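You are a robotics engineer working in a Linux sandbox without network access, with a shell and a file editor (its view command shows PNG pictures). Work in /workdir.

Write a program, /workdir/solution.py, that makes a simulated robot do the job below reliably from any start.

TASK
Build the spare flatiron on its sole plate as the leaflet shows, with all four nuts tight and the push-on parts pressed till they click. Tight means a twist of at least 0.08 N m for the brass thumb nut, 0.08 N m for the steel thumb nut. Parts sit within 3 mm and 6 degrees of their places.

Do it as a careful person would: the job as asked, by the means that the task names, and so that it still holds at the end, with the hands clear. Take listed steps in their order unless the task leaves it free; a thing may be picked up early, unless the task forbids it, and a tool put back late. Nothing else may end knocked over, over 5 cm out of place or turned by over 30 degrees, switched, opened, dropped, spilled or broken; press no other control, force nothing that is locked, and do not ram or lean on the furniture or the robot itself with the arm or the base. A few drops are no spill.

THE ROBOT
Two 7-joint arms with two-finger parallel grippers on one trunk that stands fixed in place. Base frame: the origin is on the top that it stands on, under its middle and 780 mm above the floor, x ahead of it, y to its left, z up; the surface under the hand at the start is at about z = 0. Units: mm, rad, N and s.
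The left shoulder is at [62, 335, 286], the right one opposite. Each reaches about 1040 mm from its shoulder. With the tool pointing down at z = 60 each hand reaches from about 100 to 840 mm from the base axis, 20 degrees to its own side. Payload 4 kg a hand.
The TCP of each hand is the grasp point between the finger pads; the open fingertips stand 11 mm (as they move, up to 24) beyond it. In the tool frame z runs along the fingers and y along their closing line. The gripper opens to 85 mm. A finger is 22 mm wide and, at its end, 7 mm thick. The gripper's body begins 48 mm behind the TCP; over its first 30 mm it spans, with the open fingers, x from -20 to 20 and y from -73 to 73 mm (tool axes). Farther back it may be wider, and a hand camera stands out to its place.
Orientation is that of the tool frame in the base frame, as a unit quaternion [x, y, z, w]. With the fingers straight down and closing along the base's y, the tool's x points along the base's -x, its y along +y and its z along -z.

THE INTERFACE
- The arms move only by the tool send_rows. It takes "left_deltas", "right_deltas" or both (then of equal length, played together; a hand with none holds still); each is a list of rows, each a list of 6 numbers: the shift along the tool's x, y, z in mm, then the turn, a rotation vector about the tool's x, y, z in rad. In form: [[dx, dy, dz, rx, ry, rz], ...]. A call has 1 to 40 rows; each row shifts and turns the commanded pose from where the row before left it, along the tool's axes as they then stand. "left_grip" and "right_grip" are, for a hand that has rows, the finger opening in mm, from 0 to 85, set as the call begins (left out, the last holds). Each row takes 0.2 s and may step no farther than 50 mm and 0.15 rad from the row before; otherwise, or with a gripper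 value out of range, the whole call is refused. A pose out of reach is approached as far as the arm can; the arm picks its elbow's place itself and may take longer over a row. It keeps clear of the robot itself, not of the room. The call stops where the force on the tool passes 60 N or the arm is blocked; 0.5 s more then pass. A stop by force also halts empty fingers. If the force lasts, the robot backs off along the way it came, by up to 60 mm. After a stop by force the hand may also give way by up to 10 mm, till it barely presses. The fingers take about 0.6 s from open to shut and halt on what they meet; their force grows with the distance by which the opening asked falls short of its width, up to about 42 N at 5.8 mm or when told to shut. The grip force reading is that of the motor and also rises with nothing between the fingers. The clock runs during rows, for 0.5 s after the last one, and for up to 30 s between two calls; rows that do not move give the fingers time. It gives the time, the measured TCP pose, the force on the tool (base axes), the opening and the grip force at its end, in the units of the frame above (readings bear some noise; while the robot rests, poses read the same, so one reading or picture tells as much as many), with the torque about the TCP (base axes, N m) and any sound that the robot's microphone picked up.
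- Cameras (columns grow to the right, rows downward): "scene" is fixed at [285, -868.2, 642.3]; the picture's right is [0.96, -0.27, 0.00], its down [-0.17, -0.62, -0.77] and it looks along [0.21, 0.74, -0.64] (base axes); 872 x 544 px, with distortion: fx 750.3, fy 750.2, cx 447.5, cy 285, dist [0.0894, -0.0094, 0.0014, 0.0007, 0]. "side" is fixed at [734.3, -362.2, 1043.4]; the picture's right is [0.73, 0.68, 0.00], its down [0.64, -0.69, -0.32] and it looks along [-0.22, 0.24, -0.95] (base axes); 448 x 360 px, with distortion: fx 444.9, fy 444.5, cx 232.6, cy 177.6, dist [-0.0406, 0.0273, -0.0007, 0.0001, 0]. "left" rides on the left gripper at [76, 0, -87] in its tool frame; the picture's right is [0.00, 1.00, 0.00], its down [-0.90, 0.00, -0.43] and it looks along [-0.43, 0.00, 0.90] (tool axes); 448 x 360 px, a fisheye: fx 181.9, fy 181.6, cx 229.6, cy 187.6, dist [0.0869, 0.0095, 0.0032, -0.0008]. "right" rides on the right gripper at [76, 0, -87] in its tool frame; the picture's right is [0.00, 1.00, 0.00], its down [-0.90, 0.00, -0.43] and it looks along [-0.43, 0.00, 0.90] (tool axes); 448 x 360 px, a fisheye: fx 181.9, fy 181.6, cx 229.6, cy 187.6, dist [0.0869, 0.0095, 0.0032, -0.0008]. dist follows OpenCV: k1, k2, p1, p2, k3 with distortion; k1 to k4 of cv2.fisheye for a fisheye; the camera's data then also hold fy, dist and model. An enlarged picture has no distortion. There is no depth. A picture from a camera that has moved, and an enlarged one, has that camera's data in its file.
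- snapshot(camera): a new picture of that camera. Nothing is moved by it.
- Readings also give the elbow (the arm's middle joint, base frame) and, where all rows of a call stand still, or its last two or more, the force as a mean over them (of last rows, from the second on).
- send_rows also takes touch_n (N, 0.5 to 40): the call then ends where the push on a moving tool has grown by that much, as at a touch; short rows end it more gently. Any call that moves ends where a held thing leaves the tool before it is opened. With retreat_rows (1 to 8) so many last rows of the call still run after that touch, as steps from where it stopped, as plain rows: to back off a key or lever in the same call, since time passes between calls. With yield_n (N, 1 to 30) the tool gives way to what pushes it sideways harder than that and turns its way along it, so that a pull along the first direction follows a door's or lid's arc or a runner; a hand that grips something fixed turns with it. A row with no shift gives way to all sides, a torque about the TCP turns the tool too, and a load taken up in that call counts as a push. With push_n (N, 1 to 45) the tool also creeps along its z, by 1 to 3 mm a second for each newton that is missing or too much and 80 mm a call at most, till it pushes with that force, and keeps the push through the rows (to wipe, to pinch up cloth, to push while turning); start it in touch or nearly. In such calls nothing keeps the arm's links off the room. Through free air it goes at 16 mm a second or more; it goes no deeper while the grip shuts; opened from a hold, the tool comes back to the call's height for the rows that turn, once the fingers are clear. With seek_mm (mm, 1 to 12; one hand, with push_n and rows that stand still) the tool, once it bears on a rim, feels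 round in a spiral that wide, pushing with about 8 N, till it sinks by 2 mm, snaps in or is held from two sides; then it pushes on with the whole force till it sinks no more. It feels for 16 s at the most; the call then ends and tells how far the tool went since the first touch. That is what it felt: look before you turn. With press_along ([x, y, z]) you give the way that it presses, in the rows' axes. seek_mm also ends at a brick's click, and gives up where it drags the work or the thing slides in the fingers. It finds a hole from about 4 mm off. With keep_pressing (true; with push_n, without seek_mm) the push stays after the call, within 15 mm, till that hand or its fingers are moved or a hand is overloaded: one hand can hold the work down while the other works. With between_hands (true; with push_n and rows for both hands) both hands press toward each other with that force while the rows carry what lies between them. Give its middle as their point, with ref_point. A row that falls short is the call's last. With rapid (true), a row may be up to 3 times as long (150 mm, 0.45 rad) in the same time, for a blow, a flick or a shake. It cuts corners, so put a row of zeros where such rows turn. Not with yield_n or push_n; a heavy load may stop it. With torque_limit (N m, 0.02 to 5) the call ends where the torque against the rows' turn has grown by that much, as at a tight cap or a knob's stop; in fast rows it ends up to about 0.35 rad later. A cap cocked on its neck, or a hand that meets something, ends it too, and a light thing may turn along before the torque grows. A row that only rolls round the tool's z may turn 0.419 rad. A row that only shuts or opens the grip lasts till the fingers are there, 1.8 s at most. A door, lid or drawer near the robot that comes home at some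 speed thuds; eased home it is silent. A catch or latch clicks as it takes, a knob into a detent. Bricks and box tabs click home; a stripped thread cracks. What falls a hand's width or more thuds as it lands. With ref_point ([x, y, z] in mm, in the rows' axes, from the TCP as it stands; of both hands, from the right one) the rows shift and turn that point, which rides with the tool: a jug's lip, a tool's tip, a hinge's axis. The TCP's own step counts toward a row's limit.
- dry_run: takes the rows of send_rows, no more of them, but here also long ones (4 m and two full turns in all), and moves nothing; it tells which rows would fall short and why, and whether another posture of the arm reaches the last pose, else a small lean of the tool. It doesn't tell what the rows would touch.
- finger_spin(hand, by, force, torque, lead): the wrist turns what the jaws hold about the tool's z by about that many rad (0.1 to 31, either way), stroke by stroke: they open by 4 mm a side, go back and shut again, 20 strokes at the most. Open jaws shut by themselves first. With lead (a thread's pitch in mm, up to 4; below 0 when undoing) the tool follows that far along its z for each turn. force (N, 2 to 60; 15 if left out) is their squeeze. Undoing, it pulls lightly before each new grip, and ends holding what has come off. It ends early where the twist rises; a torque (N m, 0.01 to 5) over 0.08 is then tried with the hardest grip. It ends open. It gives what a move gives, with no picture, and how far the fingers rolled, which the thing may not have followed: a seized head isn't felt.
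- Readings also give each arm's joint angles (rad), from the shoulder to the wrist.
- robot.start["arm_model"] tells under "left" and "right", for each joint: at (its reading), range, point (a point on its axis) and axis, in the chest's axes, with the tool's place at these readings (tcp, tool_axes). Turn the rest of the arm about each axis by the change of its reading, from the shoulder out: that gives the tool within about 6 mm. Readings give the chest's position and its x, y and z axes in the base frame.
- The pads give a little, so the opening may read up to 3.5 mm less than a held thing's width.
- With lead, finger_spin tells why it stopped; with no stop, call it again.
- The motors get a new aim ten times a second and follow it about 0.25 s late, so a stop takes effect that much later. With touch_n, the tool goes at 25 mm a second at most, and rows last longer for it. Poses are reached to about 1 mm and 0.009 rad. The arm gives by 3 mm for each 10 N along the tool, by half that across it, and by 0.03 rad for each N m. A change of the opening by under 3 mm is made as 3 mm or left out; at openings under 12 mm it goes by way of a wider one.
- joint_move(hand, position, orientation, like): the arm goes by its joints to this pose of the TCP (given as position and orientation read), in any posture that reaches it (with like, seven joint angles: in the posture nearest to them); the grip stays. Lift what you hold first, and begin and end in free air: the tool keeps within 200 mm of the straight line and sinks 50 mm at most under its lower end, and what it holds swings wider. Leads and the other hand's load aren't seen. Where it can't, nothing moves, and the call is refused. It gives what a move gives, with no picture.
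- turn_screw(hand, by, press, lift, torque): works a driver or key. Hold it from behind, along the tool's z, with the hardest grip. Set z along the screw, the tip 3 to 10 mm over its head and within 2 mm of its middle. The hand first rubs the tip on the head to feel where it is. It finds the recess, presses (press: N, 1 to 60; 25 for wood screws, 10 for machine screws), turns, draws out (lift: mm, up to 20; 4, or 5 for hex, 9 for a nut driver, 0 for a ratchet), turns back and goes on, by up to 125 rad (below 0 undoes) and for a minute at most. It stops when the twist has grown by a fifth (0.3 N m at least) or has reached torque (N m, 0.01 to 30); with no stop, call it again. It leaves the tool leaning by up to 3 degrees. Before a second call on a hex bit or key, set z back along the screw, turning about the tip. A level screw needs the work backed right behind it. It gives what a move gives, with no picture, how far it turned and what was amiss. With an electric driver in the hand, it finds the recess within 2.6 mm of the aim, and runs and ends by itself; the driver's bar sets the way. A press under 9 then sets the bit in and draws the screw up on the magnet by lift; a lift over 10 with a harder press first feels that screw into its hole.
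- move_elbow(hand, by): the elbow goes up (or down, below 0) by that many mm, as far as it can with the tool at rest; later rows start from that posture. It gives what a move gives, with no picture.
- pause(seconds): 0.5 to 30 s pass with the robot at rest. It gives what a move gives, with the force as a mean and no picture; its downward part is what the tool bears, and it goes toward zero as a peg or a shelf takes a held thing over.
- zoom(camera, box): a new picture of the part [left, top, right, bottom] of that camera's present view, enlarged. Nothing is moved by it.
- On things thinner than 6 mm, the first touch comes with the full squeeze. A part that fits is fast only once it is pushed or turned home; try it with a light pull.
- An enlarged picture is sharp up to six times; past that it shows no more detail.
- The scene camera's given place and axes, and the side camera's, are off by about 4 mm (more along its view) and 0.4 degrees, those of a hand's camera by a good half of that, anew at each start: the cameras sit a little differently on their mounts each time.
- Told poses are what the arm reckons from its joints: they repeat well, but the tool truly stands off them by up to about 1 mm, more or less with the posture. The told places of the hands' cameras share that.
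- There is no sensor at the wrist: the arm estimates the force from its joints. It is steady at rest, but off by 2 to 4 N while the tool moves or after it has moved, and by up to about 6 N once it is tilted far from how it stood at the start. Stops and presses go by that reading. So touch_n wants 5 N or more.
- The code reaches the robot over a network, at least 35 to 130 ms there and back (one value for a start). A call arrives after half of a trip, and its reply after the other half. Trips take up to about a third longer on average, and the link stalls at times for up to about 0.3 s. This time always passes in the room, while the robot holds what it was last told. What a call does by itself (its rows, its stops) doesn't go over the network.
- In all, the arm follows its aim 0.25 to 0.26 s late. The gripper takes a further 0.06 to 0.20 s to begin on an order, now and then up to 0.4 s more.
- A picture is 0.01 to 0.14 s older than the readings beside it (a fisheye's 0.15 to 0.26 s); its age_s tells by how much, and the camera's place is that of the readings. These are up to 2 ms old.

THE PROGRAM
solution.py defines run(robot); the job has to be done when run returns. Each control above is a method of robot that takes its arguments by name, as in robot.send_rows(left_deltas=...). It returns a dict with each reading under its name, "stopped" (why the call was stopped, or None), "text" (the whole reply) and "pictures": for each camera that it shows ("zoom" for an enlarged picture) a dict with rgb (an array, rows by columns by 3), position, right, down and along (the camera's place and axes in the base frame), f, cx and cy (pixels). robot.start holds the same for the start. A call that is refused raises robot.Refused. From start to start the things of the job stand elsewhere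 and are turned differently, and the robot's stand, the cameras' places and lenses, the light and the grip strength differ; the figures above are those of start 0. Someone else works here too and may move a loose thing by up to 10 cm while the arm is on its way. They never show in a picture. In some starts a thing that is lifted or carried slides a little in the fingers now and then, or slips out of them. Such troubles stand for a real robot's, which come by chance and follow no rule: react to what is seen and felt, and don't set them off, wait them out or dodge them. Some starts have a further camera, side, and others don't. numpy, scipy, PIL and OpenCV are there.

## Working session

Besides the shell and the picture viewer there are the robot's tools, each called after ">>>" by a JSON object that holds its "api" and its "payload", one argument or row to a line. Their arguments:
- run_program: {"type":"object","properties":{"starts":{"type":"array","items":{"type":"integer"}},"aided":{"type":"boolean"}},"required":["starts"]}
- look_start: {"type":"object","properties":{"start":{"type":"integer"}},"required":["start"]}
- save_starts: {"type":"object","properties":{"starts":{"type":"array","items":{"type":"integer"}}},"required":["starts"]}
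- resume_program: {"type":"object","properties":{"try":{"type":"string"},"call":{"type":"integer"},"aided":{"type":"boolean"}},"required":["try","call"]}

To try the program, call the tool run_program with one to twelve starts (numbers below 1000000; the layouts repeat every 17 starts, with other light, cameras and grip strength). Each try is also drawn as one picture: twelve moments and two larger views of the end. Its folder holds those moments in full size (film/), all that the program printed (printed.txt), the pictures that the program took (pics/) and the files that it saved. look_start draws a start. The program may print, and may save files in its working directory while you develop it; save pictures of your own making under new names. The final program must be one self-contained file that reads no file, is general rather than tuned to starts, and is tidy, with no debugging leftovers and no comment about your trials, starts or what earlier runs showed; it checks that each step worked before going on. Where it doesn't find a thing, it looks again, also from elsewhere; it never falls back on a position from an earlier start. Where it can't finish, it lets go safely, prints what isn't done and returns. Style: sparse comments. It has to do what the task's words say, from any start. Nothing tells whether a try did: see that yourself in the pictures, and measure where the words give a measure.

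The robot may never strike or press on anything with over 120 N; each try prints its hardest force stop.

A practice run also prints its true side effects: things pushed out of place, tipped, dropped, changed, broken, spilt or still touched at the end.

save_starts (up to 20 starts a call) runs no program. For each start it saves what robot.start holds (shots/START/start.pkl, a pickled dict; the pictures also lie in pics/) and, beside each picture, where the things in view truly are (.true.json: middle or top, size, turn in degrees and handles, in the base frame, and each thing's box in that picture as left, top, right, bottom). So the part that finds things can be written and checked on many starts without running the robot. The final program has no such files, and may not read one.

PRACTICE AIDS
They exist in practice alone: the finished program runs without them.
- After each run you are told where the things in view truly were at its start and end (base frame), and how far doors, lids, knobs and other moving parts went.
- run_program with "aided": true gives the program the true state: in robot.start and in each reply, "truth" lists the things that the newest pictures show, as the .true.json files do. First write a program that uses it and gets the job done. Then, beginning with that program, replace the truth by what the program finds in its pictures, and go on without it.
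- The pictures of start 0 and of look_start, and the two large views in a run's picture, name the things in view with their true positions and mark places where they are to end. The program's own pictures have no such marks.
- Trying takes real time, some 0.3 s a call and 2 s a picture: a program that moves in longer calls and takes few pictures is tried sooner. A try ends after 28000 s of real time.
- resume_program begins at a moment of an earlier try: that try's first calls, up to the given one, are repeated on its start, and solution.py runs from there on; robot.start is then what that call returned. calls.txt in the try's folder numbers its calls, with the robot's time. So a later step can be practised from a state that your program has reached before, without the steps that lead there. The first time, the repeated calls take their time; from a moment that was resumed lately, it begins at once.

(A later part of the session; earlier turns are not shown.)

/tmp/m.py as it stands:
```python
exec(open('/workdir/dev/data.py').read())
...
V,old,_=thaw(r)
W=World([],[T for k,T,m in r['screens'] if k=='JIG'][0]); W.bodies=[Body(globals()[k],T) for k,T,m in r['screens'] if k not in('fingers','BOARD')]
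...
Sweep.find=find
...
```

```bash
cd /workdir && cat src/c_view.py src/f_find.py
```

```text
OPPONENT = np.array([[0.33, 0.34, 0.33], [1.0, -1.0, 0.0], [0.45, 0.45, -0.9]], np.float32)
FAINT = 0.02


class View:
    """A picture with its camera's pose and the bodies that may hide things in it."""

    def __init__(self, picture, camera, screens=()):
        self.rgb = picture['rgb']
        self.f, self.cx, self.cy = picture['f'], picture['cx'], picture['cy']
        self.fy, self.dist = picture.get('fy', self.f), picture.get('dist')
        self.fisheye = picture.get('model') == 'fisheye'
        self.camera, self.screens = camera, list(screens)
        self.cache = {}

    @property
    def eye(self):
        return self.camera[:3, 3]

    def project(self, points):
        q = (np.asarray(points, float) - self.eye) @ self.camera[:3, :3]
        if self.fisheye:
            r = np.maximum(np.hypot(q[..., 0], q[..., 1]), 1e-9)
            a = np.arctan2(r, q[..., 2])
            k = a * np.polyval(np.r_[self.dist[::-1], 1], a * a) / r
        else:
            k = 1 / np.maximum(q[..., 2], 1e-3)
            if self.dist is not None:
                r2 = np.minimum((q[..., 0] ** 2 + q[..., 1] ** 2) * k * k, 2)
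                k = k * (1 + self.dist[0] * r2 + self.dist[1] * r2 * r2)
        return np.stack([self.cx + self.f * k * q[..., 0], self.cy + self.fy * k * q[..., 1]], -1)

    def inside(self, uv, border=3):
        h, w = self.rgb.shape[:2]
        return ((uv[..., 0] > border) & (uv[..., 0] < w - 1 - border)
                & (uv[..., 1] > border) & (uv[..., 1] < h - 1 - border))

    def shows(self, points, screens=()):
        seen = self.inside(self.project(points))
        for shape, T, margin in self.screens + list(screens):
            back = inv(T)
            local, eye = carry(back, points[seen]), carry(back, self.eye)
            low, high = shape.bounds
            rays = local - eye
            t = np.clip(rays @ ((low + high) / 2 - eye) / np.sum(rays * rays, 1), 0, 1)
            near = np.linalg.norm(eye + t[:, None] * rays - (low + high) / 2, axis=1) < np.linalg.norm(high - low) / 2 + 2
            if near.any():
                seen[np.flatnonzero(seen)[near]] = ~shape.blocks(local[near], eye, margin)
        return seen

    def mask(self, screens, level):
        """Where in the picture this level is hidden by what stands higher."""
        mask = np.zeros(self.rgb.shape[:2] + (1,), np.uint8)
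        for shape, T, _ in self.screens + screens:
            for piece in shape.pieces(T):
                if piece[:, 2].max() > level + 2:
                    outline = np.clip(self.project(np.maximum(piece, [-np.inf, -np.inf, level])), -2e4, 2e4)
                    cv2.fillConvexPoly(mask, cv2.convexHull(outline.round().astype(np.int32)), 1)
        return mask

    def grain(self, point):
        """Millimetres per pixel at the point."""
        ray = point - self.eye
        slant = 1 if self.fisheye else max(unit(ray) @ self.camera[:3, 2], 0.3) ** 1.5
        return np.linalg.norm(ray) * slant / self.f

    @staticmethod
    def pick(image, uv):
        flat = np.clip(uv.reshape(-1, 2), -9, 9000).astype(np.float32)
        n = len(flat)
        flat = np.resize(flat, (n // 512 + 1, 512, 2))
        out = cv2.remap(image, flat, None, cv2.INTER_LINEAR, borderMode=cv2.BORDER_REPLICATE)
        return out.reshape(-1, image.shape[2])[:n].reshape(uv.shape[:-1] + (-1,))

    def tensor(self, blur):
        """Colour gradients as (xx - yy, 2 xy, xx + yy), per blur length."""
        blur = float(2 ** (np.round(2 * np.log2(np.clip(blur, 1, 8))) / 2))
        if blur not in self.cache:
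            tone = cv2.GaussianBlur(self.rgb.astype(np.float32), (0, 0), blur)
            tone = cv2.transform(np.log(tone + 40), OPPONENT)
            gx, gy = (cv2.Sobel(tone, -1, a, b, scale=(blur + 0.5) / 8) for a, b in ((1, 0), (0, 1)))
            xx, yy, xy = (cv2.transform(g, np.ones((1, 3))) for g in (gx * gx, gy * gy, gx * gy))
            self.cache[blur] = cv2.merge([xx - yy, 2 * xy, xx + yy])
        return self.cache[blur]

    def tints(self, points):
        if 'soft' not in self.cache:
            self.cache['soft'] = cv2.GaussianBlur(self.rgb, (0, 0), max(0.8, 0.35 / self.grain(self.subject)))
        return tint(self.pick(self.cache['soft'], self.project(points)) * self.gains)

    def across(self, points, tangents):
        """Directions across edges: in space, and as doubled angles in the picture."""
        normals = unit(np.cross(tangents, points - self.eye))
        t = unit(self.project(points + 0.1 * tangents) - self.project(points))
        return normals, np.c_[t[:, 1] ** 2 - t[:, 0] ** 2, -2 * t[:, 0] * t[:, 1]]

    def feel(self, points, tangents, reach):
        """For each edge point: its normal, the way to the best edge along it, and its strength."""
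        normals, double = self.across(points, tangents)
        grain = self.grain(points.mean(0))
        blur = max(1.0, reach / grain / 9)
        step = blur * grain * 0.7
        k = int(np.ceil(reach / step)) + 1
        s = np.arange(-k, k + 1) * step
        t = self.pick(self.tensor(blur), self.project(points[:, None] + s[:, None] * normals[:, None]))
        aligned = np.sum(t[..., :2] * double[:, None], -1)
        g = np.sqrt(np.maximum(aligned + t[..., 2], 0))
        strength = (np.maximum(aligned, 0) / (t[..., 2] + FAINT ** 2))[:, 1:-1]
        strength = strength * ((g[:, 1:-1] >= g[:, :-2]) & (g[:, 1:-1] > g[:, 2:]))
        merit = strength * np.exp(-(s[1:-1] / reach) ** 2) * (g[:, 1:-1] + 1e-6) ** 0.25
        i, j = np.arange(len(points)), merit.argmax(1)
        a, b, c = g[i, j], g[i, j + 1], g[i, j + 2]
        fine = np.clip((a - c) / np.minimum(a - 2 * b + c, -1e-9) / 2, -0.5, 0.5)
        return normals, s[j + 1] + fine * step, strength[i, j]


def told_camera(picture):
    return pose(np.array([picture[k] for k in ('right', 'down', 'along')]).T, picture['position'])


def tint(rgb):
    """Lightness and two measures of hue."""
    return np.log(np.asarray(rgb, np.float32) + 0.08) @ OPPONENT.T


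def visible_edges(shape, T, view, screens=(), most=400):
    k = shape.contour(carry(inv(T), view.eye))
    k = thinned(k[view.shows(carry(T, shape.edges[k, :3]), screens)], most)
    e = shape.edges[k]
    return carry(T, e[:, :3]), e[:, 3:6] @ T[:3, :3].T, k


def edge_gaps(shape, T, views, reach, screens):
    """Visible edge points, their normals, the gaps to the pictures' edges, and weights."""
    rows = [np.zeros((0, 9))]
    for view in views:
        points, tangents, k = visible_edges(shape, T, view, screens)
        if len(points) > 3:
            grain = view.grain(points.mean(0))
            span = max(reach, 2.5 * grain)
            normals, gaps, strength = view.feel(points, tangents, span)
            weight = strength * np.maximum(0, 1 - (gaps / span / 1.2) ** 2) ** 2
            rows.append(np.c_[points, normals, gaps, weight, shape.edges[k, 13] / (0.15 ** 2 + grain ** 2) / 4])
    rows = np.vstack(rows)
    return rows[:, :3], rows[:, 3:6], rows[:, 6], rows[:, 7], rows[:, 8]


def fit(shape, T, views, reaches, spread, axes=np.eye(3), screens=(), pivot=None, start=None):
    """The pose near T at which the shape's edges meet the pictures'; spread is T's doubt in shift and turn."""
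    pivot = np.mean(shape.bounds, 0) if pivot is None else pivot
    prior, now = 1 / np.square(spread), T if start is None else start
    for reach in reaches:
        points, normals, gaps, weight, worth = edge_gaps(shape, now, views, reach, screens)
        centre = carry(now, pivot)
        J = np.c_[normals @ axes, np.cross(points - centre, normals) @ axes]
        gone = np.r_[(centre - carry(T, pivot)) @ axes, rotvec(now[:3, :3] @ T[:3, :3].T) @ axes]
        d = np.zeros(6)
        for _ in range(4):
            w = weight * worth / (1 + ((gaps - J @ d) / (reach / 3)) ** 2) / max(1, reach)
            d = np.linalg.solve(J.T @ (J * w[:, None]) + np.diag(prior), J.T @ (w * gaps) - prior * gone)
        R = turn(axes @ d[3:]) @ now[:3, :3]
        now = pose(R, centre + axes @ d[:3] - R @ pivot)
    return now


def support(shape, T, views, screens=(), reach=0.5):
    """The share of the shape's visible edges that the pictures bear out."""
    _, _, _, weight, worth = edge_gaps(shape, T, views, reach, screens)
    return float(weight @ worth / worth.sum()) if len(weight) > 10 else 0.0


# Colours as they show when the board's wood shows as given here, and how far their lightness strays.
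PAINTS = {'wood': (0.815, 0.66, 0.485, 0.3), 'red': (0.97, 0.32, 0.35, 0.4), 'brass': (0.69, 0.54, 0.2, 0.5),
          'yellow': (0.87, 0.72, 0.27, 0.4), 'brown': (0.55, 0.39, 0.31, 0.35), 'beige': (0.85, 0.77, 0.59, 0.35),
          'white': (0.95, 0.93, 0.85, 0.3), 'metal': (0.64, 0.62, 0.58, 0.6), 'black': (0.26, 0.255, 0.25, 0.55),
          'green': (0.34, 0.54, 0.33, 0.5), 'blue': (0.3, 0.47, 0.8, 0.45), 'orange': (0.93, 0.5, 0.18, 0.4),
          'grey': (0.52, 0.51, 0.51, 0.35)}
GONE, POSSIBLE, LIKELY = 0.4, 0.47, 0.56


def likeness(tints, colour):
    light, *hue = tint(PAINTS[colour][:3])
    share = np.clip(tints[..., 1:] @ hue / (np.dot(hue, hue) + 1e-6), 0.6, 1.3)
    off = np.square(tints[..., 1:] - share[..., None] * hue).sum(-1) / (0.13 + 0.1 * np.linalg.norm(hue)) ** 2
    return 1 / (1 + off + np.square((tints[..., 0] - light) / PAINTS[colour][3]) / 2)


def balance(views, board):
    """Gains that bring the board's wood to its known colour."""
    points = carry(board, np.mgrid[-360:361:8, -150:151:8, 0:1].reshape(3, -1).T)
    seen = np.vstack([view.pick(view.rgb, view.project(points))[view.inside(view.project(points))] for view in views])
    return PAINTS['wood'][:3] / np.median(seen[woody(seen[None])[0]], 0)


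def woody(rgb):
    hue, saturation, _ = cv2.split(cv2.cvtColor(rgb.astype(np.float32) / 255, cv2.COLOR_RGB2HSV))
    return (hue > 20) & (hue < 55) & (saturation > 0.25) & (saturation < 0.7)


def skin_in_sight(shape, eye):
    skin = shape.skin
    k = np.flatnonzero(np.sum(unit(eye - skin[:, :3]) * skin[:, 3:], 1) > 0.4)
    return k[~shape.blocks(skin[k, :3], eye) & (shape.colours[k] != '')]


def colour_match(shape, T, views, screens=()):
    """How like its colours the shape's skin looks, each point in the view that suits it best."""
    best = np.full(len(shape.skin), np.nan)
    for view in views:
        k = skin_in_sight(shape, carry(inv(T), view.eye))
        k = k[view.shows(carry(T, shape.skin[k, :3]), screens)]
        for colour in set(shape.colours[k]):
            same = k[shape.colours[k] == colour]
            best[same] = np.fmax(best[same], likeness(view.tints(carry(T, shape.skin[same, :3])), colour))
    return float(np.nanmean(best)) if np.isfinite(best).any() else 0.0


@lru_cache(None)
def rests(kind):
    """The turns in which a part lies steadily on something level."""
    if kind.large and kind is not HANDLE:
        return [np.eye(3)]
    corners = kind.shape.corners - kind.shape.skin[:, :3].mean(0)
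    downs = np.unique(ConvexHull(corners).equations[:, :3].round(3), axis=0)
    if kind.turns == 0:
        downs = np.c_[np.hypot(*downs[:, :2].T), 0 * downs[:, 0], downs[:, 2]]
    found = []
    for down in sorted(unit(downs), key=lambda d: (corners @ d).max()):
        R = swing(down, -Z)
        ways = (0, np.pi) if kind.turns == 0 else HEADINGS[::3]
        nearby = unit([(t * np.cos(a), t * np.sin(a), -1) for a in ways for t in (0.15, 0.3)]) @ R
        if (corners @ nearby.T).max(0).min() > (corners @ down).max() and all(angle(R[2], F[2]) > 0.4 for F in found):
            found.append(R)
    return found


def at_rest(kind, R):
    """The nearest way for the part to rest on something level."""
    ups = [F[2] for F in rests(kind)]
    if kind.turns == 0:
        ups = [turn(Z, heading(R[2])) @ [np.hypot(*up[:2]), 0, up[2]] for up in ups]
    return swing(R @ max(ups, key=lambda up: up @ R[2]), Z) @ R


def resting(kind, R, place):
    """The pose with this turn that has the part's middle over the place and its underside on it."""
    return pose(R, np.r_[place[:2] - (R @ kind.middle)[:2], place[2] - (kind.shape.corners @ R[2]).min()])


def flipped(kind, T):
    return T @ pose(turn(X, np.pi), (0, 0, kind.size[2]))


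class Stencil:
    """The level edges and the skin of a resting part as seen from above, round a point well inside its colour."""

    def __init__(self, kind, R, leaning):
        self.R, self.leaning = R, leaning
        shape, eye = kind.shape, kind.middle + 1e4 * R[2]
        k = shape.contour(eye)
        edges = shape.edges[k[np.abs(shape.edges[k, 3:6] @ R[2]) < 0.5]]
        points = edges[:, :3] @ R.T
        chosen = well_spread(points[:, :2], 36)
        k = skin_in_sight(shape, eye)
        self.colour = max(set(shape.colours[k]), key=list(shape.colours[k]).count)
        skin = shape.skin[k[shape.colours[k] == self.colour], :3] @ R.T
        inner = np.linalg.norm(skin[:, None, :2] - points[:, :2], axis=-1).min(1)
        anchor = skin[np.argmax(np.minimum(inner, 8) - 0.05 * np.linalg.norm(skin - skin.mean(0), axis=1))]
        self.origin = np.r_[anchor[:2], (shape.corners @ R[2]).min()]
        self.height = anchor[2] - self.origin[2]
        self.points, self.skin = points[chosen] - self.origin, thinned(skin, 12) - self.origin
        self.ways = heading((edges[chosen, 3:6] @ R.T).T) + np.pi / 2
        along = np.cos(self.ways - np.angle(np.exp(2j * self.ways).sum()) / 2) ** 2
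        self.shares = np.c_[along / along.sum(), (1 - along) / (1 - along).sum()]
        self.span = np.linalg.norm(self.points[:, :2], axis=1).max()
        self.round = kind.turns == 0 and abs(R[2, 2]) > 0.99


@lru_cache(None)
def stencils(kind):
    found = [Stencil(kind, R, False) for R in rests(kind)]
    for flat in found[:3 if kind.turns == 0 else 1]:
        axes = (Y,) if flat.round else (Y, -Y) if kind.turns == 0 else (Y, -Y, X, -X)
        found += [Stencil(kind, turn(axis, min(0.42, 9 / kind.radius)) @ flat.R, True) for axis in axes]
    return found


class Sweep:
    """Edge directions and the least glaring colour that the views show, at each point of a grid over the board."""

    def __init__(self, views, screens, frame, low, high, cell):
        self.frame, self.low, self.cell = frame, np.array(low, float), np.array([cell, cell, 2 * cell])
        xs, ys, zs = (np.arange(a, b, s) for a, b, s in zip(low, high, self.cell))
        self.plane = np.stack(np.meshgrid(xs, ys, [0.0], indexing='ij'), -1)[:, :, 0]
        size = len(zs), len(xs), len(ys)
        self.edges, count = np.zeros(size + (2,), np.float32), np.zeros(size + (1,), np.float32)
        self.tints = np.full(size + (3,), 9, np.float32)
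        for view in views:
            image = tint(cv2.GaussianBlur(view.rgb * view.gains, (0, 0), cell / view.grain(view.subject) / 2.7))
            for k, z in enumerate(zs):
                i, j = 8 * np.argwhere(view.inside(view.project(carry(frame, self.plane[::8, ::8] + z * Z)))).T
                if len(i) < 4:
                    continue
                box = k, slice(max(0, i.min() - 8), i.max() + 8), slice(max(0, j.min() - 8), j.max() + 8)
                uv = view.project(carry(frame, self.plane[box[1:]] + z * Z))
                tints = view.pick(image, uv)
                seen = view.inside(uv)[..., None] & (view.pick(view.mask(screens, frame[2, 3] + z), uv) == 0)
                gx, gy = (cv2.Sobel(tints, -1, a, b, scale=1 / 8) for a, b in ((0, 1), (1, 0)))
                xx, yy, xy = (cv2.GaussianBlur(g.sum(-1), (0, 0), 0.7) for g in (gx * gx, gy * gy, gx * gy))
                self.edges[box] += seen * np.stack([xx - yy, 2 * xy], -1) / (xx + yy + 0.04 ** 2)[..., None]
                count[box] += seen
                self.tints[box] = np.where(seen & (tints[..., :1] < self.tints[box][..., :1]), tints, self.tints[box])
        self.edges /= np.maximum(count, 1.5)
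        self.strength = np.linalg.norm(self.edges, axis=-1)

    def floors(self, bodies):
        """For each cell, the layer at which the table or the bodies on it end."""
        floor = np.zeros(self.plane.shape[:2], np.uint8)
        for body in bodies:
            for piece in body.shape.pieces(inv(self.frame) @ body.pose):
                piece = (piece - self.low) / self.cell
                mask = cv2.fillConvexPoly(0 * floor, cv2.convexHull(piece[:, 1::-1].round().astype(np.int32)), 1)
                floor = np.maximum(floor, mask * np.uint8(np.clip(round(piece[:, 2].max()), 0, 255)))
        return floor

    def heights(self, floor, point, radius):
        """The heights at which a part of this size may rest at the point."""
        middle = (carry(inv(self.frame), point) - self.low)[:2] / self.cell[0]
        low, high = (np.clip(middle + d / self.cell[0], 0, np.subtract(floor.shape, 1)).astype(int) for d in (-radius, radius))
        layers = [int(k) for k, _ in Counter(floor[low[0]:high[0] + 1, low[1]:high[1] + 1].ravel()).most_common(2)]
        return self.frame[2, 3] + self.low[2] + self.cell[2] * np.unique(layers + [np.mean(layers)])

    def scores(self, stencil, paint, cells, yaw):
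        """How well the stencil fits at each cell, by its colour and its edges in their weaker direction."""
        strides = np.array([paint.shape[2], 1, paint[0].size])
        edge, skin = (cells[:, None] + np.round(p @ turn(Z, -yaw) / self.cell).astype(int) @ strides
                      for p in (stencil.points, stencil.skin))
        ways = np.c_[np.cos(2 * (stencil.ways + yaw)), np.sin(2 * (stencil.ways + yaw))]
        ways = (ways[..., None] * stencil.shares[:, None]).reshape(-1, 2).astype(np.float32)
        outline = self.edges.reshape(-1, 2).take(edge, 0, mode='clip').reshape(len(cells), -1) @ ways
        return outline.min(1) * (0.2 + paint.take(skin, mode='clip').mean(1))

    def find(self, kind, floor, allowed):
        """The likeliest poses of such a part, resting on the floor or leaning on its steps."""
        paints = {colour: likeness(self.tints, colour).astype(np.float32) for colour in {s.colour for s in stencils(kind)}}
        found, layers = [], np.arange(len(self.tints))
        for stencil in stencils(kind):
            paint, k = paints[stencil.colour], layers[:, None, None]
            window = (2 * int(0.7 * stencil.span / self.cell[0]) + 1,) * 2
            low, high = (grow(floor, np.ones(window)) for grow in (cv2.erode, cv2.dilate))
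            free = (k >= low) & (k <= low + 1) & (high > low + 1) if stencil.leaning else (k == floor) | (k == high)
            top = np.minimum(layers + int(round(stencil.height / self.cell[2])), layers[-1])
            busy = np.array([cv2.blur(strength, window) - np.linalg.norm(cv2.blur(edges, window), axis=-1)
                             for strength, edges in zip(self.strength, self.edges)])
            hope = ((paint * busy)[top] * free * allowed).ravel()
            n = 1 if stencil.round else int(np.pi * stencil.span / self.cell[0] / 1.2)
            cells = np.flatnonzero(hope > 0.01)
            cells = cells[np.argsort(-hope[cells])[:6000 if stencil.leaning else 100000 if stencil.round else 20000]]
            if not len(cells):
                continue
            scores = np.array([self.scores(stencil, paint, cells, a * 2 * np.pi / n) for a in range(n)])
            places = np.transpose(np.unravel_index(cells, paint.shape))[:, [1, 2, 0]] * self.cell + self.low
            for _ in range(6):
                a, k = np.unravel_index(scores.argmax(), scores.shape)
                T = self.frame @ pose(turn(Z, a * 2 * np.pi / n), places[k]) @ pose(stencil.R, -stencil.origin)
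                found.append((scores[a, k], T))
                scores[:, np.linalg.norm(places[:, :2] - places[k, :2], axis=1) < stencil.span] = -1
        poses = []
        for score, T in sorted(found, key=lambda f: -f[0]):
            twins = sum(np.linalg.norm((carry(T, kind.middle) - carry(F, kind.middle))[:2]) < 0.6 * kind.radius for F in poses)
            if score > 0.15 and twins < 2 + 2 * kind.large:
                poses.append(T)
        return poses[:8 if kind.large else 22]


def overlap(a, b):
    """The share of either body that lies inside the other."""
    if np.linalg.norm(a.middle - b.middle) > a.kind.radius + b.kind.radius:
        return 0.0
    shares = []
    for p, q in ((a, b), (b, a)):
        skin = thinned(p.shape.skin, 200)
        shares.append(np.mean(q.shape.distance(carry(inv(q.pose) @ p.pose, skin[:, :3] - 1.5 * skin[:, 3:])) < 0))
    return max(shares)


def judged(kind, T, views, screens):
    """The body at this pose, rated by its edges in their weakest direction, the contrast across them and its colours."""
    body, rows = Body(kind, T), [np.zeros((0, 6))]
    for view in views:
        points, normals, _, weight, worth = edge_gaps(kind.shape, T, [view], 0.8, screens)
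        if len(points):
            step = np.square(view.tints(points + 1.2 * normals) - view.tints(points - 1.2 * normals)).sum(1)
            rows.append(np.c_[normals, weight, worth, step / (step + 0.15 ** 2)])
    normals, (weight, worth, contrast) = np.vstack(rows)[:, :3], np.vstack(rows)[:, 3:].T
    if len(worth) > 10:
        whole, borne = ((normals.T * w) @ normals + 0.02 * w.sum() * np.eye(3) for w in (worth, worth * weight))
        weakest = np.linalg.eigvals(np.linalg.solve(whole, borne)).real.min()
        colour, lean = colour_match(kind.shape, T, views, screens), angle(at_rest(kind, T[:3, :3])[2], T[2, :3])
        sunk = -min(shape.distance(carry(inv(F) @ T, thinned(kind.shape.corners, 80))).min() for shape, F, _ in screens)
        body.score = 0.4 * weakest + 0.25 * colour + 0.35 * np.average(contrast, weights=worth) - 0.1 * min(lean, 0.4) - 0.03 * np.clip(sunk - 1.2, 0, 5)
        body.evidence = body.score + 0.3 * worth @ weight / worth.sum() + 0.06 * np.log(worth.sum() / len(views))
    return body


def showing(views, point, border):
    return [view for view in views if view.inside(view.project(point), border / view.grain(point))]


def upside_down(body, views):
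    """Whether the socket shows at the other end than the pose has it; None if no view shows an end."""
    kind, votes = body.kind, []
    rim = Shape(0.3).mark(circle(kind.socket), 0, side=-1)
    for view in views:
        facing = unit(view.eye - body.middle) @ body.pose[:3, 2]
        T = flipped(kind, body.pose) if facing > 0 else body.pose
        if abs(facing) > 0.45 and view.shows(carry(T, rim.edges[:, :3])).mean() > 0.7:
            T = fit(kind.shape, T, [view], (1.5, 1, 0.7, 0.5), [1, 1, 1, 0.01, 0.01, 0.01])
            votes.append(facing * (support(rim, T, [view]) - 0.35))
            say('  end', kind.name, facing, support(rim, T, [view]))  #dev
    return sum(votes) > 0 if votes else None


def refined(body, views, screens, floors, reach):
    """The pose that fits the pictures: resting level on one of the floors, unless they show the part leaning."""
    kind, lean = body.kind, min(0.2, 4 / body.kind.radius)
    reaches = [r for r in (6, 4.5, 3, 2, 1.5, 1, 0.7) if r <= reach]
    free = fit(kind.shape, body.pose, views, reaches, [3, 3, 2, lean, lean, 0.2], screens=screens)
    best = support(kind.shape, free, views, screens) - 0.06, free
    for T in (free, body.pose):
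        R, middle = at_rest(kind, T[:3, :3]), carry(T, kind.middle)
        T = min((resting(kind, R, np.r_[middle[:2], z]) for z in floors), key=lambda L: abs(carry(L, kind.middle) - middle)[2])
        T = fit(kind.shape, T, views, reaches[-5:] + [0.5], [3, 3, 0.5, 1e-4, 1e-4, 0.2], screens=screens)
        best = max(best, (support(kind.shape, T, views, screens), T), key=lambda b: b[0])
    T = best[1]
    if kind.turns:
        return T
    R = swing(body.pose[:3, 2], T[:3, 2]) @ body.pose[:3, :3]
    return pose(R, carry(T, kind.middle) - R @ kind.middle)


def turned_over(kind, place, views, heights):
    """The few poses, of all in which such a part can rest near the place, whose edges best meet the pictures'."""
    step, span = 0.9 + kind.radius / 25, 4 + 0.45 * kind.radius
    shifts = np.array([(x, y, z - heights[0]) for x in np.arange(-span, span, step) for y in np.arange(-span, span, step)
                       for z in heights if np.hypot(x, y) < span])
    slides, found = [(view.project(place + shifts) - view.project(place))[:, None] for view in views], []
    for stencil in [s for s in stencils(kind) if len(heights) > 1 or not s.leaning]:
        n = 1 if stencil.round else int(8 + 1.3 * kind.radius)
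        for yaw in np.arange(n) * 2 * np.pi / n:
            T, score = resting(kind, turn(Z, yaw) @ stencil.R, np.r_[place[:2], heights[0]]), np.zeros(len(shifts))
            for view, slide in zip(views, slides):
                e = kind.shape.edges[kind.shape.contour(carry(inv(T), view.eye), 70)]
                points = carry(T, e[:, :3])
                double = view.across(points, e[:, 3:6] @ T[:3, :3].T)[1]
                t = view.pick(view.tensor(0.45 * step / view.grain(place)), view.project(points) + slide)
                score += np.mean(np.maximum(np.sum(t[..., :2] * double, -1), 0) / (t[..., 2] + 0.04 ** 2), 1)
            found.append((score.max(), moved(T, shifts[score.argmax()])))
    return [T for _, T in sorted(found, key=lambda f: -f[0])[:6 + len(heights)]]


def candidates(kind, poses, focus, views, screens, heights, most):
    """The best fits of such a part at the focus and at the likeliest places among these poses."""
    lean, found, places = min(0.2, 4 / kind.radius), [], []

    def tried(T):
        near, reaches = showing(views, carry(T, kind.middle), -kind.radius / 2), (6,) * kind.large + (3, 3, 2, 1.5, 1, 1)
        return judged(kind, fit(kind.shape, T, near, reaches, [3, 3, 2, lean, lean, 0.2], screens=screens), near, screens)

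    rough = sorted(map(tried, poses), key=lambda b: -b.score)
    for place in focus + [b.middle for b in rough if b.score > 0.4]:
        if len(places) < most + len(focus) and all(np.linalg.norm(place - p) > 0.6 * kind.radius for p in places):
            places.append(place)
            rivals = [b for b in rough if np.linalg.norm(b.middle - place) < 0.6 * kind.radius]
            if kind.large:
                poses = [b.pose @ pose(turn(Z, np.pi)) for b in rivals[:1]]
            else:
                poses = turned_over(kind, place, showing(views, place, 0)[:3], heights(place, kind.radius))
            found.append(max(rivals + [tried(T) for T in poses], key=lambda b: b.evidence))
    return found


def search(views, world, kinds, region, hints=(), focus=(), bar=LIKELY):
    """Finds parts of these kinds in a region of the board's frame; gives them and the runners-up."""
    board, found, leads, local = world.board, [], [], len(views) <= 2
    for large, cell, height in ((True, 3, 90), (False, 1.5, 45)):
        others, options = [board] + world.bodies + found, []
        wanted = [kind for kind in kinds if kind.large == large and not (large and focus)]
        if not wanted:
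            continue
        height += local * max(carry(inv(board.pose) @ b.pose, b.shape.corners)[:, 2].max() for b in others)
        screens = [(b.shape, b.pose, -1) for b in others]
        sweep = Sweep(views, screens, board.pose, (*region[0], -BOARD_THICKNESS), (*region[1], height), cell)
        floor, allowed = sweep.floors(others), local or large or sweep.floors(others[1:]) == 0
        most = 1 if focus else 2 if large else 4 if local else 7
        for kind in wanted:
            poses = sweep.find(kind, floor, allowed) + [b.pose for b in hints if b.kind is kind]
            options += candidates(kind, poses, list(focus), views, screens, partial(sweep.heights, floor), most)
        search.options = getattr(search, 'options', []) + options  #dev
        for body in sorted(options, key=lambda b: (b.score < bar, -b.evidence)):
            clashes = [b for b in world.bodies + found + leads if overlap(body, b) > 0.1]
            if body.score < POSSIBLE or any(b in others or b.kind is body.kind for b in clashes):
                continue
            if body.score < bar or any(b in clashes or large and b.kind is body.kind for b in found):
                leads.append(body)
            else:
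                body.pose = refined(body, showing(views, body.middle, -body.kind.radius / 2), screens, world.floors, 2)
                found.append(body)
    return found, leads


def find_board(views):
    """The board's rough pose: the oblong of wood that has the sole plate in its place."""
    cell, half, corner = 4, 108, np.array([-400, -1000, BOARD_THICKNESS])
    grid = corner + cell * np.stack(np.mgrid[:450, :500, :1], -1)[:, :, 0]
    votes, count = np.zeros(grid.shape[:2], np.float32), 0
    for view in views:
        uv = view.project(grid)
        seen = view.inside(uv) & ((grid - view.eye) @ view.camera[:3, 2] > 0)
        votes += seen * (2 * woody(view.pick(view.rgb, uv)) - 1)
        count += seen
    votes /= np.maximum(count, 1)
    best = -np.inf, None
    for yaw in rad(np.arange(0, 360, 1.5)):
        R, pattern = turn(Z, yaw), np.zeros((2 * half + 1,) * 2, np.float32)
        for line, weight in ((oblong(*BOARD_HALF + 20, 1), -1), (oblong(*BOARD_HALF, 1), 1), (SOLE_LINE + SOLE_PLACE[:2, 3], -3)):
            cv2.fillConvexPoly(pattern, (line @ R[1::-1, :2].T / cell + half).round().astype(np.int32), weight)
        _, score, _, (j, i) = cv2.minMaxLoc(cv2.matchTemplate(votes, pattern, cv2.TM_CCORR))
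        best = max(best, (score / np.prod(2 * BOARD_HALF / cell), pose(R, grid[i + half, j + half])), key=lambda b: b[0])
    say('board', best[0], best[1][:3, 3], np.degrees(heading(best[1][:3, 0])))  #dev
    return best[1] if best[0] > 0.15 else None
```

```bash
cd /workdir && for f in dev/hooks.py dev/build.py dev/x5.py dev/lib.py dev/truth.py dev/state.py dev/ed.py /tmp/m.py; do echo "#### $f"; cat $f; done; free -m; nproc
```

```text
#### dev/hooks.py
import pickle, time, json, glob, io, base64, traceback
np.set_printoptions(suppress=True, linewidth=220, precision=2)
DEV = dict(calls=0, t=0.0, t0=time.time(), views=0, log=open('log.txt', 'a'), truth={})
def say(*a):
    print(f"[{DEV['calls']} {DEV['t']:.0f}s]", *[np.round(x, 2) if isinstance(x, (np.ndarray, float, np.floating)) else x for x in a], file=DEV['log'], flush=True)
def trace(name, args, reply):
    DEV['calls'] += 1
    DEV['t'] = reply.get('time_s', DEV['t'])
    if reply.get('truth'): DEV['seen'] = [t for t in DEV.get('seen', []) if all(t['name'] != u['name'] or 'nut' in t['name'] and np.linalg.norm(np.subtract(t['centre'], u['centre'])) > 8 for u in reply['truth'])] + reply['truth']
    for t in reply.get('truth') or []: DEV['truth'].setdefault(t['name'], []).append((DEV['calls'], t['centre'], t['yaw'], t['tilt']))
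    short = {k: (f'{len(v)} rows' if 'deltas' in k else v) for k, v in args.items()}
    known = ('left_', 'right_', 'chest', 'time_s', 'text', 'pictures', 'truth', 'stopped')
    extra = {k: v for k, v in reply.items() if not k.startswith(known) and 'joints allow' not in k and 'of its own' not in k}
    side = args.get('hand') or args.get('camera') or ('left' if 'left_deltas' in args else 'right')
    with open('trace.txt', 'a') as f:
        print(DEV['calls'], f"{DEV['t']:.1f} real {time.time() - DEV['t0']:.0f} cpu {time.process_time():.0f}", name, short, '->', reply.get('stopped'),
              *[reply.get(f'{side}_{k}') for k in ('position', 'contact_force', 'width', 'joint angles', 'elbow')], extra, file=f)
    if name in ('finger_spin',) or 'push_n' in args or reply.get('stopped') and 'as much as was' not in reply['stopped'] or 'sound' in reply['text'] or any(w in reply['text'] for w in ('click', 'leant', 'out of reach', 'heard', 'thud')):
        say('   reply', name, short, '|', (reply.get('stopped') or '')[:90], '|', ' ; '.join(l for l in reply['text'].split('\n') if not l.startswith(known) and 'joints allow' not in l))
class Keep(pickle.Pickler):
    def persistent_id(self, o):
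        return self.table.get(id(o))
def dev_table(robot):
    g, t = globals(), {'robot': robot}
    for n, o in list(g.items()):
        if isinstance(o, type) and o.__module__ == Kind.__module__: t[n] = o
        if isinstance(o, Kind):
            t[n] = o; t[n + '.shape'] = o.shape
            for i, h in enumerate(o.holds): t[f'{n}.{i}'] = h
    return t
def dump(o, robot=None):
    b = io.BytesIO(); p = Keep(b); p.table = {id(v): k for k, v in dev_table(robot).items() if v is not None}; p.dump(o)
    return b.getvalue()
def load(f, robot=None):
    t = dev_table(robot); u = pickle.Unpickler(f); u.persistent_load = lambda k: t[k]
    return u.load()
def show(tag, views, bodies, screens=(), hints=()):
    names = {id(o): n for n, o in globals().items() if isinstance(o, Kind)}
    shapes = {id(o.shape): n for n, o in globals().items() if isinstance(o, Kind)}
    def scr(L): return [(shapes.get(id(s), 'fingers'), T, m) for s, T, m in L]
    rec = dict(tag=tag, call=DEV['calls'], truth=DEV.get('seen'), hints=[(names[id(b.kind)], b.pose) for b in hints], bodies=[(names[id(b.kind)], T) for b, T in bodies if id(b.kind) in names], screens=scr(screens), views=[
        dict(png=cv2.imencode('.png', v.rgb)[1], f=v.f, fy=v.fy, cx=v.cx, cy=v.cy, dist=v.dist, model='fisheye' if v.fisheye else '', camera=v.camera, tool=getattr(v, 'tool', None), subject=getattr(v, 'subject', None), gains=getattr(v, 'gains', None),
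             width=getattr(v, 'width', 85), side=getattr(v, 'side', ''), screens=scr(v.screens)) for v in views])
    with open('views.pkl', 'ab') as f: pickle.dump(rec, f)
    say(f"   views #{DEV['views']} {tag}"); DEV['views'] += 1
def checkpoint(tag, builder):
    now, builder.rig.now = builder.rig.now, {k: v for k, v in builder.rig.now.items() if k != 'pictures'}
    open(f"state_{DEV['calls']:04d}_{tag.replace(' ', '_')}.pkl", 'wb').write(dump(builder, builder.rig.robot))
    builder.rig.now = now
    say('=====', tag, f"real {time.time() - DEV['t0']:.0f} cpu {time.process_time():.0f}")
def resumed(robot):
    if not globals().get('STATE'): return None
    b = load(io.BytesIO(base64.b64decode(STATE)), robot); DEV['calls'] = STATE_CALL
    b.rig.now = {**b.rig.now, **robot.start}
    for arm in b.rig.arms: arm.follow()
    return b
def report(tag, found, leads, views, screens, hints=()):
    line = ''
    for b in found:
        ts = [t for t in DEV.get('seen', []) if true_kind(t) is b.kind]
        t = min(ts, key=lambda t: np.linalg.norm(t['centre'] - b.middle)) if ts else None
        d = np.linalg.norm(t['centre'] - b.middle) if t else 0
        line += f" {b.kind.name.replace(' ', '_')}:{b.score * 100:.0f}/t{np.degrees(b.tilt):.0f}" + (f"!FAR{d:.0f}" if d > 3 else f"!T{t['tilt']}" if t and min(abs(np.degrees(b.tilt) - t['tilt']), abs(180 - np.degrees(b.tilt) - t['tilt'])) > 8 else '')
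    say(tag, len(views), line, '| leads', *[f"{b.kind.name.split()[-1 if 'nut' not in b.kind.name else 0]}:{b.score * 100:.0f}" for b in leads if len(views) < 3 or b.kind not in [f.kind for f in found]], f'cpu {time.process_time():.0f}')
    search.options = []
    show(tag, views, [(b, b.pose) for b in found], screens, hints)
def nut_truth(B, arm, body, last):
    if last and DEV.get('seen'):
        arm.look(body.middle, 20)
        t = min(DEV['seen'], key=lambda t: np.linalg.norm(t['centre'] - body.middle))
        say('  nut truth', t['centre'][2], t['yaw'])
#### dev/build.py
"""build.py MAIN [state file]: solution.py = src + dev hooks + dev/MAIN.py ;  build.py final"""
import sys,glob,base64,re,os
src=''.join(open(f).read() for f in sorted(glob.glob('/workdir/src/[a-y]_*.py')))
if sys.argv[1]=='final':
    out=''.join(l for l in (src+open('/workdir/src/z_run.py').read()).splitlines(True) if not l.rstrip().endswith('#dev'))
else:
    out=src+'\n\n'+open('/workdir/dev/hooks.py').read()+open('/workdir/dev/truth.py').read()
    out+=open('/workdir/src/z_run.py' if sys.argv[1]=='dev' else f'/workdir/dev/{sys.argv[1]}.py').read()
    if len(sys.argv)>2:
        out+=f"\nSTATE={base64.b64encode(open(sys.argv[2],'rb').read())!r}\nSTATE_CALL={int(sys.argv[3] if len(sys.argv)>3 else os.path.basename(sys.argv[2]).split('_')[1])}\n"
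compile(out,'solution.py','exec'); open('/workdir/solution.py','w').write(out); print(len(out.splitlines()),'lines')
#### dev/x5.py
def run(robot):
    B = resumed(robot)
    if B is None:
        DEV['seen'] = robot.start.get('truth') or []
        B = Builder(Rig(robot)); B.prepare()
    fails = 0
    for name in list(LEAFLET):
        if name in B.built: continue
        checkpoint(name, B)
        try: B.build(name)
        except Exception as e:
            say('FAILED', name, traceback.format_exc()); print('FAILED', name, repr(e)[:80]); fails += 1
            if fails > 1: break
            try: B.withdraw()
            except Exception: break
    checkpoint('end', B)
    show('end', B.stereo(carry(B.sole.pose, (0, 0, 90)), 110, 170), [])
    B.withdraw()
    print(len(B.built), 'built')
#### dev/lib.py
import sys,pickle,glob,time,json
import numpy as np
def say(*a): print(*[np.round(x,2) if isinstance(x,(np.ndarray,float,np.floating)) else x for x in a])
def trace(*a): pass
def show(*a,**k): pass
for f in sorted(glob.glob('/workdir/src/[a-y]_*.py')): exec(compile(open(f).read(),f,'exec'))
sys.path.insert(0,'/workdir/dev')
from sheet import sheet
np.set_printoptions(suppress=True,linewidth=200,precision=2)
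class Fake:
    Refused=KeyError
    def __init__(s,n): s.start=pickle.load(open(f'/workdir/shots/{n}/start.pkl','rb'))
def report(*a): pass
#### dev/truth.py
TRUE_KINDS = {'element': ELEMENT, 'plate': PLATE, 'spacer': SPACER, 'thermostat': THERMOSTAT, 'block': BLOCK, 'cover': COVER,
              'deck': DECK, 'spindle': SPINDLE, 'fuse': FUSE, 'knob': KNOB, 'handle': HANDLE, 'bulb': BULB, 'lens': CAP, 'guard': SLEEVE}
def true_kind(t):
    w = t['name'].split()
    return (BRASS if w[0] == 'brass' else STEEL) if w[-1] == 'nut' else TRUE_KINDS.get(w[-1])
def true_poses(t):
    k = true_kind(t)
    out = []
    for sign in ((1, -1) if t['tilt'] > 3 else (1,)):
        R = turn(Z, rad(t['yaw'])) @ turn(X, sign * rad(t['tilt']))
        out.append(pose(R, np.array(t['centre']) - R @ k.middle))
    return k, out
def shot_truth(n):
    T = {}
    for f in glob.glob(f'/workdir/shots/{n}/pics/*.true.json'):
        t = json.load(open(f))
        for x in (t if isinstance(t, list) else t['things']): T[(x['name'], tuple(x['centre']))] = x
    return list(T.values())
def true_world(rig, things):
    el = [t for t in things if 'element' in t['name']][0]
    o = np.array(el['centre']) - [244, -152, 18]; o[2] = 0
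    I = pose(turn(Z, rad(45)), np.array([477, -25, 16]) + o)
    world = World(rig.arms, I @ inv(SOLE_PLACE))
    sole, jig = Body(SOLE, I), Body(JIG, world.board.pose)
    world.bodies = [sole, jig]
    for t in things:
        k, Ts = true_poses(t)
        if 3 < t['tilt'] < 60:
            p = carry(inv(world.board.pose), t['centre']); a = int(np.argmax(np.abs(p[:2]) - BOARD_HALF))
            out = world.board.pose[:3, a] * np.sign(p[a]); R = turn(np.cross(Z, out), rad(t['tilt'])) @ turn(Z, rad(t['yaw']))
            Ts = [pose(R, np.array(t['centre']) - R @ k.middle)]
        b = Body(k, Ts[-1]); b.guesses = Ts; world.bodies.append(b)
    if things and [t for t in things if t['centre'] == [749, -26, 22]]:
        R = swing(Z, turn(Z, rad(-2.2)) @ [8.9, 26, 0]); world.bodies.append(Body(CAP, pose(R, (790.1, 144.9, 18.5))))
        R = swing(Z, [34.4, -12, 0]); world.bodies.append(Body(SLEEVE, pose(R, (791.5, 98.6, 17))))
        h = [b for b in world.bodies if b.kind is HANDLE][0]; h.pose = h.guesses[0]
    B = Builder(rig); B.world, B.sole, B.fixed = world, sole, [sole, jig]
    return B
#### dev/state.py
exec(open('/workdir/dev/data.py').read())
import io
_src=open('/workdir/dev/hooks.py').read()
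exec(_src[_src.index('class Keep'):_src.index('def show')])
def state(run,tag): return load(open(glob.glob(f'/workdir/runs/{run}/state_*{tag}*.pkl')[0],'rb'),Fake(int(run.split('start')[1])%17))
#### dev/ed.py
def sub(p,a,b,count=1):
    p='/workdir/src/'+p; s=open(p).read(); assert a in s,(p,a); open(p,'w').write(s.replace(a,b,count))
def between(p,a,b,new):
    p='/workdir/src/'+p; s=open(p).read(); i=s.index(a); j=s.index(b,i) if b else len(s); open(p,'w').write(s[:i]+new+s[j:])
#### /tmp/m.py
exec(open('/workdir/dev/data.py').read())
import resource
rss=lambda:resource.getrusage(0).ru_maxrss//1024
print('base',cur())
R=records('022_start9'); r=[r for r in R if len(r['views'])==30][0]; del R
V,old,_=thaw(r)
W=World([],[T for k,T,m in r['screens'] if k=='JIG'][0]); W.bodies=[Body(globals()[k],T) for k,T,m in r['screens'] if k not in('fingers','BOARD')]
print('views',cur(),rss())
fit(BOARD.shape, W.board.pose, V, (20, 14, 10, 7, 4, 3, 2, 1, 1), [20, 20, 0.3, 1e-4, 1e-4, 0.03]); print('board',cur(),rss(),[list(v.cache) for v in V[:3]])
i0=Sweep.__init__
def init(s,*a): i0(s,*a); print('sweep',s.tints.shape,cur(),rss(),time.process_time())
Sweep.__init__=init
f0=Sweep.find
def find(s,k,*a): o=f0(s,k,*a); print(' find',k.name,cur(),rss(),round(time.process_time())); return o
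Sweep.find=find
F,L=search(V,W,list(dict.fromkeys(s.kind for s in LEAFLET.values())),(-BOARD_HALF-[120,65],BOARD_HALF+[120,20]))
print('end',cur(),rss(),time.process_time(),[list(v.cache) for v in V[:3]])
               total        used        free      shared  buff/cache   available
Mem:            3984         307        3752          13          98        3677
Swap:              0           0           0
2
```

```bash
cd /workdir && cp -r src src_022 && grep -h "\] survey" runs/02[02]_start*/log.txt | awk '{print $0}' | cut -c1-140 | head -50; echo; grep -h "\] pins" runs/02[02]_start*/log.txt | awk '{print $(NF-1)}' | sort -n | tr '\n' ' '
```

```text
[76 133s] survey [501.38 -49.53   8.39] 45.04 0.67 0.69 [1.08 1.03 1.04]
[1379 2669s] survey [502.1  -49.12   8.76] 45.01 0.75 0.4 [1.   0.95 0.97]
[75 124s] survey [502.51 -49.18   8.82] 45.06 0.81 0.76 [1.07 1.08 1.11]
[1220 2382s] survey [502.69 -49.12   8.75] 45.05 0.78 0.4 [1.02 1.03 1.08]
[75 133s] survey [501.93 -49.55   8.47] 45.12 0.78 0.74 [0.94 0.95 0.98]
[444 938s] survey [502.51 -48.64   8.63] 45.13 0.72 0.44 [0.89 0.89 0.92]
[80 141s] survey [466.74 -15.21   9.02] 44.96 0.72 0.71 [0.93 0.94 0.93]
[941 1928s] survey [467.43 -14.43   9.06] 45.0 0.71 0.52 [0.93 0.93 0.93]
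[1368 2818s] survey [467.47 -14.47   9.16] 44.99 0.68 0.35 [0.88 0.88 0.88]
[75 121s] survey [501.84 -48.69   8.28] 45.02 0.75 0.73 [1.61 1.62 1.82]
[1182 2192s] survey [502.31 -48.18   8.18] 45.0 0.74 0.42 [1.46 1.46 1.63]
[75 121s] survey [502.64 -48.91   8.3 ] 45.01 0.62 0.57 [1.06 1.05 1.07]
[952 2228s] survey [502.22 -48.85   8.01] 45.1 0.71 0.46 [1.01 1.   1.02]
[92 134s] survey [502.83 -49.21   8.66] 45.02 0.79 0.79 [1.05 1.02 1.03]
[794 1677s] survey [502.96 -48.92   8.58] 45.06 0.8 0.61 [0.83 0.82 0.83]
[1059 2337s] survey [502.89 -49.16   8.76] 45.03 0.74 0.55 [1.01 0.98 0.98]
[1240 2689s] survey [502.7  -49.18   8.57] 45.04 0.7 0.52 [0.96 0.94 0.94]
[1433 3042s] survey [502.83 -49.12   8.73] 45.01 0.73 0.55 [1.01 0.98 0.98]
[1608 3374s] survey [502.78 -49.09   8.63] 45.02 0.75 0.47 [0.96 0.94 0.94]
[92 128s] survey [502.46 -49.2    8.65] 45.05 0.8 0.77 [1.08 1.09 1.12]
[589 1246s] survey [501.45 -49.89   8.71] 45.09 0.76 0.57 [1.04 1.05 1.08]
[881 1998s] survey [476.34 -51.87   8.81] 44.66 0.79 0.57 [1.07 1.07 1.1 ]
[1143 2665s] survey [476.45 -51.99   8.69] 44.66 0.75 0.54 [1.04 1.05 1.09]
[1347 3113s] survey [476.3  -51.77   8.67] 44.65 0.79 0.54 [1.04 1.05 1.08]
[1608 3661s] survey [476.51 -51.54   8.69] 44.63 0.74 0.55 [1.02 1.03 1.07]
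[1815 4108s] survey [476.64 -51.6    8.72] 44.69 0.78 0.54 [1.04 1.05 1.08]
[2035 4603s] survey [476.38 -51.78   8.77] 44.6 0.75 0.47 [1.06 1.07 1.1 ]
[2417 5439s] survey [463.95 -53.93   8.99] 44.54 0.77 0.16 [1.05 1.06 1.1 ]
[2666 5955s] survey [463.97 -53.83   8.58] 44.52 0.77 0.16 [1.06 1.07 1.1 ]
[2979 6580s] survey [463.99 -53.67   8.7 ] 44.54 0.76 0.15 [1.08 1.09 1.13]
[3247 7057s] survey [463.78 -53.89   8.65] 44.51 0.76 0.16 [1.05 1.06 1.09]
[3518 7583s] survey [464.16 -53.71   8.56] 44.52 0.77 0.16 [1.07 1.07 1.11]
[3748 8074s] survey [463.99 -53.8    8.68] 44.49 0.76 0.14 [1.04 1.05 1.08]
[4005 8632s] survey [464.22 -53.61   8.68] 44.47 0.76 0.13 [1.04 1.05 1.08]
[108 150s] survey [466.87 -14.37   8.71] 45.05 0.79 0.7 [0.92 0.87 0.85]
[92 136s] survey [501.88 -49.53   8.46] 45.09 0.74 0.72 [0.92 0.93 0.97]
[446 852s] survey [494.14 -41.83   7.3 ] 45.16 0.16 0.09 [0.9  0.89 0.91]
[705 1412s] survey [492.41 -39.92   6.82] 45.69 0.14 0.09 [0.92 0.91 0.94]
[1058 2303s] survey [488.35 -37.06   6.7 ] 46.17 0.15 0.09 [0.9  0.9  0.93]
[1257 2776s] survey [488.04 -36.38   6.39] 46.59 0.16 0.09 [0.91 0.91 0.94]
[1588 3439s] survey [485.56 -34.06   6.35] 46.12 0.16 0.11 [0.91 0.9  0.94]
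[1850 3956s] survey [483.09 -30.6    6.41] 45.49 0.17 0.15 [0.9  0.9  0.94]
[2116 4584s] survey [477.29 -22.37   8.42] 42.64 0.46 0.11 [0.92 0.92 0.95]
[2331 4984s] survey [476.84 -23.06   8.17] 42.59 0.38 0.11 [0.9  0.89 0.92]
[2583 5532s] survey [476.87 -21.89   8.85] 42.81 0.46 0.12 [0.9  0.9  0.94]
[89 123s] survey [502.5  -49.71   8.4 ] 45.06 0.68 0.67 [1.   0.99 1.03]
[528 1235s] survey [495.01 -41.95   7.54] 45.02 0.15 0.07 [0.98 0.97 1.  ]
[854 2265s] survey [494.83 -41.51   5.95] 45.13 0.15 0.07 [0.96 0.95 0.97]
[107 143s] survey [466.74 -15.27   8.94] 44.94 0.72 0.71 [0.91 0.91 0.91]
[92 123s] survey [501.62 -48.39   8.86] 45.04 0.76 0.69 [0.92 0.88 0.84]

0.0 0.0 0.0 0.0 0.0 0.0 0.03 0.03 0.04 0.04 0.06 0.07 0.07 0.07 0.07 0.08 0.08 0.08 0.08 0.09 0.1 0.1 0.1 0.1 0.11 0.11 0.11 0.12 0.12 0.12 0.12 0.13 0.13 0.13 0.13 0.13 0.14 0.14 0.15 0.15 0.16 0.17 0.18 0.19 0.19 0.19 0.2 0.2 0.2 0.21 0.22 0.23 0.26 0.27 0.28 0.29 0.3 0.32 0.32 0.32 0.32 0.33 0.33 0.33 0.35 0.35 0.35 0.39 0.4 0.4 0.41 0.41 0.42 0.42 0.46 0.49 0.5 0.51 0.51 0.52 0.52 0.53 0.55 0.56 0.57 0.59 0.59 0.59 0.61 0.62 0.62 0.63 0.64 0.64 0.65 0.65 0.65 0.66 0.66 0.67 0.67 0.68 0.68 0.68 0.68 0.68 0.68 0.69 0.69 0.69 0.7 0.7 0.71 0.71 0.71 0.72 0.72 0.72 0.72 0.73 0.73 0.73 0.73 0.74 0.74 0.74 0.74 0.74 0.74 0.74 0.75 0.75 0.75 0.75 0.75 0.75 0.75 0.76 0.76 0.76 0.77 0.77 0.77 0.77 0.78 0.78 0.78 0.78 0.78 0.78 0.78 0.79 0.79 0.79 0.79 0.8 0.8 0.8 0.8 0.8 0.8 0.8 0.81 0.81 0.81 0.81 0.81 0.81 0.81 0.82 0.82 0.82 0.82 0.82 0.82 0.82 0.82 0.82 0.82 0.82 0.82 0.82 0.83 0.83 0.83 0.83 0.83 0.83 0.83 0.83 0.84 0.84 0.84 0.84 0.84 0.84 0.84 0.84 0.84 0.85 0.85 0.85 0.85 0.85 0.85 0.85 0.85 0.85 0.85 0.86 0.86 0.86 0.86 0.86 0.86 0.86 0.87 0.87 0.87 0.87 0.88 0.88 0.88 0.88 0.88 0.89 0.89 0.89 0.89 0.89 0.9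 0.9 0.91 0.91 0.91 0.92 0.92 0.92 0.93 0.93 0.93 0.93 0.97 0.97 0.98 0.98 0.98 0.98 0.98 0.98 
```

```bash
cd /workdir && for r in runs/020_start0 runs/020_start4 runs/022_start7 runs/022_start1; do echo $r; grep -E "=====|\] touch|\] top|heard|\] inspect" $r/log.txt | sed -E 's/^\[[0-9]+ [0-9]+s\] //; s/real.*//' | awk '/=====/{printf "\n%s:", $2 $3; next} /^touch/{gsub(/[][]/," "); printf " T%s",$4; next} /^top/{printf " TOP"; next} /heard/{printf " SNAP"; next} /^inspect/{gsub(/[][]/," "); printf " i%s",$4}' | grep -vE "nut|brass|steel" | cut -c1-200; done
```

```text
runs/020_start0

element: T0.22 i0.31
plate: T-0.4 i-0.01
spacer: T6.8 T1.2 i0.05 i0.49
thermostat: T0.57 i-0.1
spindle: T0.64 SNAP i-0.34
block: T-0.9 i-1.07
fuse: T4.08 SNAP i1.04
cover: T-1.23 i-0.88
deck: T-1.11 i-0.53
knob: T0.35 i0.6 TOP SNAP i-4.15
handle: T6.07 SNAP i0.19
bulb: T1.58 SNAP i0.37
sleeve: T1.02 SNAP i1.12
cap: T0.84 SNAP i-0.06
end:
runs/020_start4

element: T0.07 i0.18
plate: T0.13 i-0.31
spacer: T0.14 i0.56
thermostat: T-0.88 i0.16
spindle: T0.03 SNAP i-0.1
block: T-0.63 i-0.57
fuse: T4.18 T3.18 SNAP i0.22
cover: T-1.15 i-0.82
deck: T-0.19 i-0.22
knob: T0.59 i0.56 TOP SNAP i-0.69
handle: T2.47 i1.98 TOP SNAP i0.37
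bulb: T1.67 i1.66 TOP SNAP i0.9
sleeve: T1.71 i2.75 TOP SNAP i1.06
cap: T-0.41 SNAP i-1.58
end:
runs/022_start7

element: T0.07 i-0.02
plate: T-0.39 i-0.08
spacer: T6.57 T1.07 i0.98
thermostat: T-0.21 i1.26
spindle: T0.47 SNAP i-0.77
block: T0.11 i1.08
fuse: T5.77 T5.17 i2.53 TOP SNAP i-0.16
cover: T-1.37 i-0.67
deck: T-0.47 i-0.44
knob: T0.97 i1.1 TOP SNAP i-0.27
handle: T2.61 SNAP i1.66
bulb: T1.56 i1.47 TOP SNAP i0.61
sleeve: T1.11 SNAP i4.59
cap: T0.14 SNAP i-0.11
end:
runs/022_start1

element: T0.22 i-0.11
plate: T-0.58 i-0.28
spacer: T5.04 T2.94 T5.76 T5.56 i0.22
thermostat: T0.67 i0.78
spindle: T1.02 SNAP i0.85
block: T-0.04 i0.52
fuse: T6.23 T5.73
cover: T-1.81 i0.36
deck: T0.45 i0.52
end:
```

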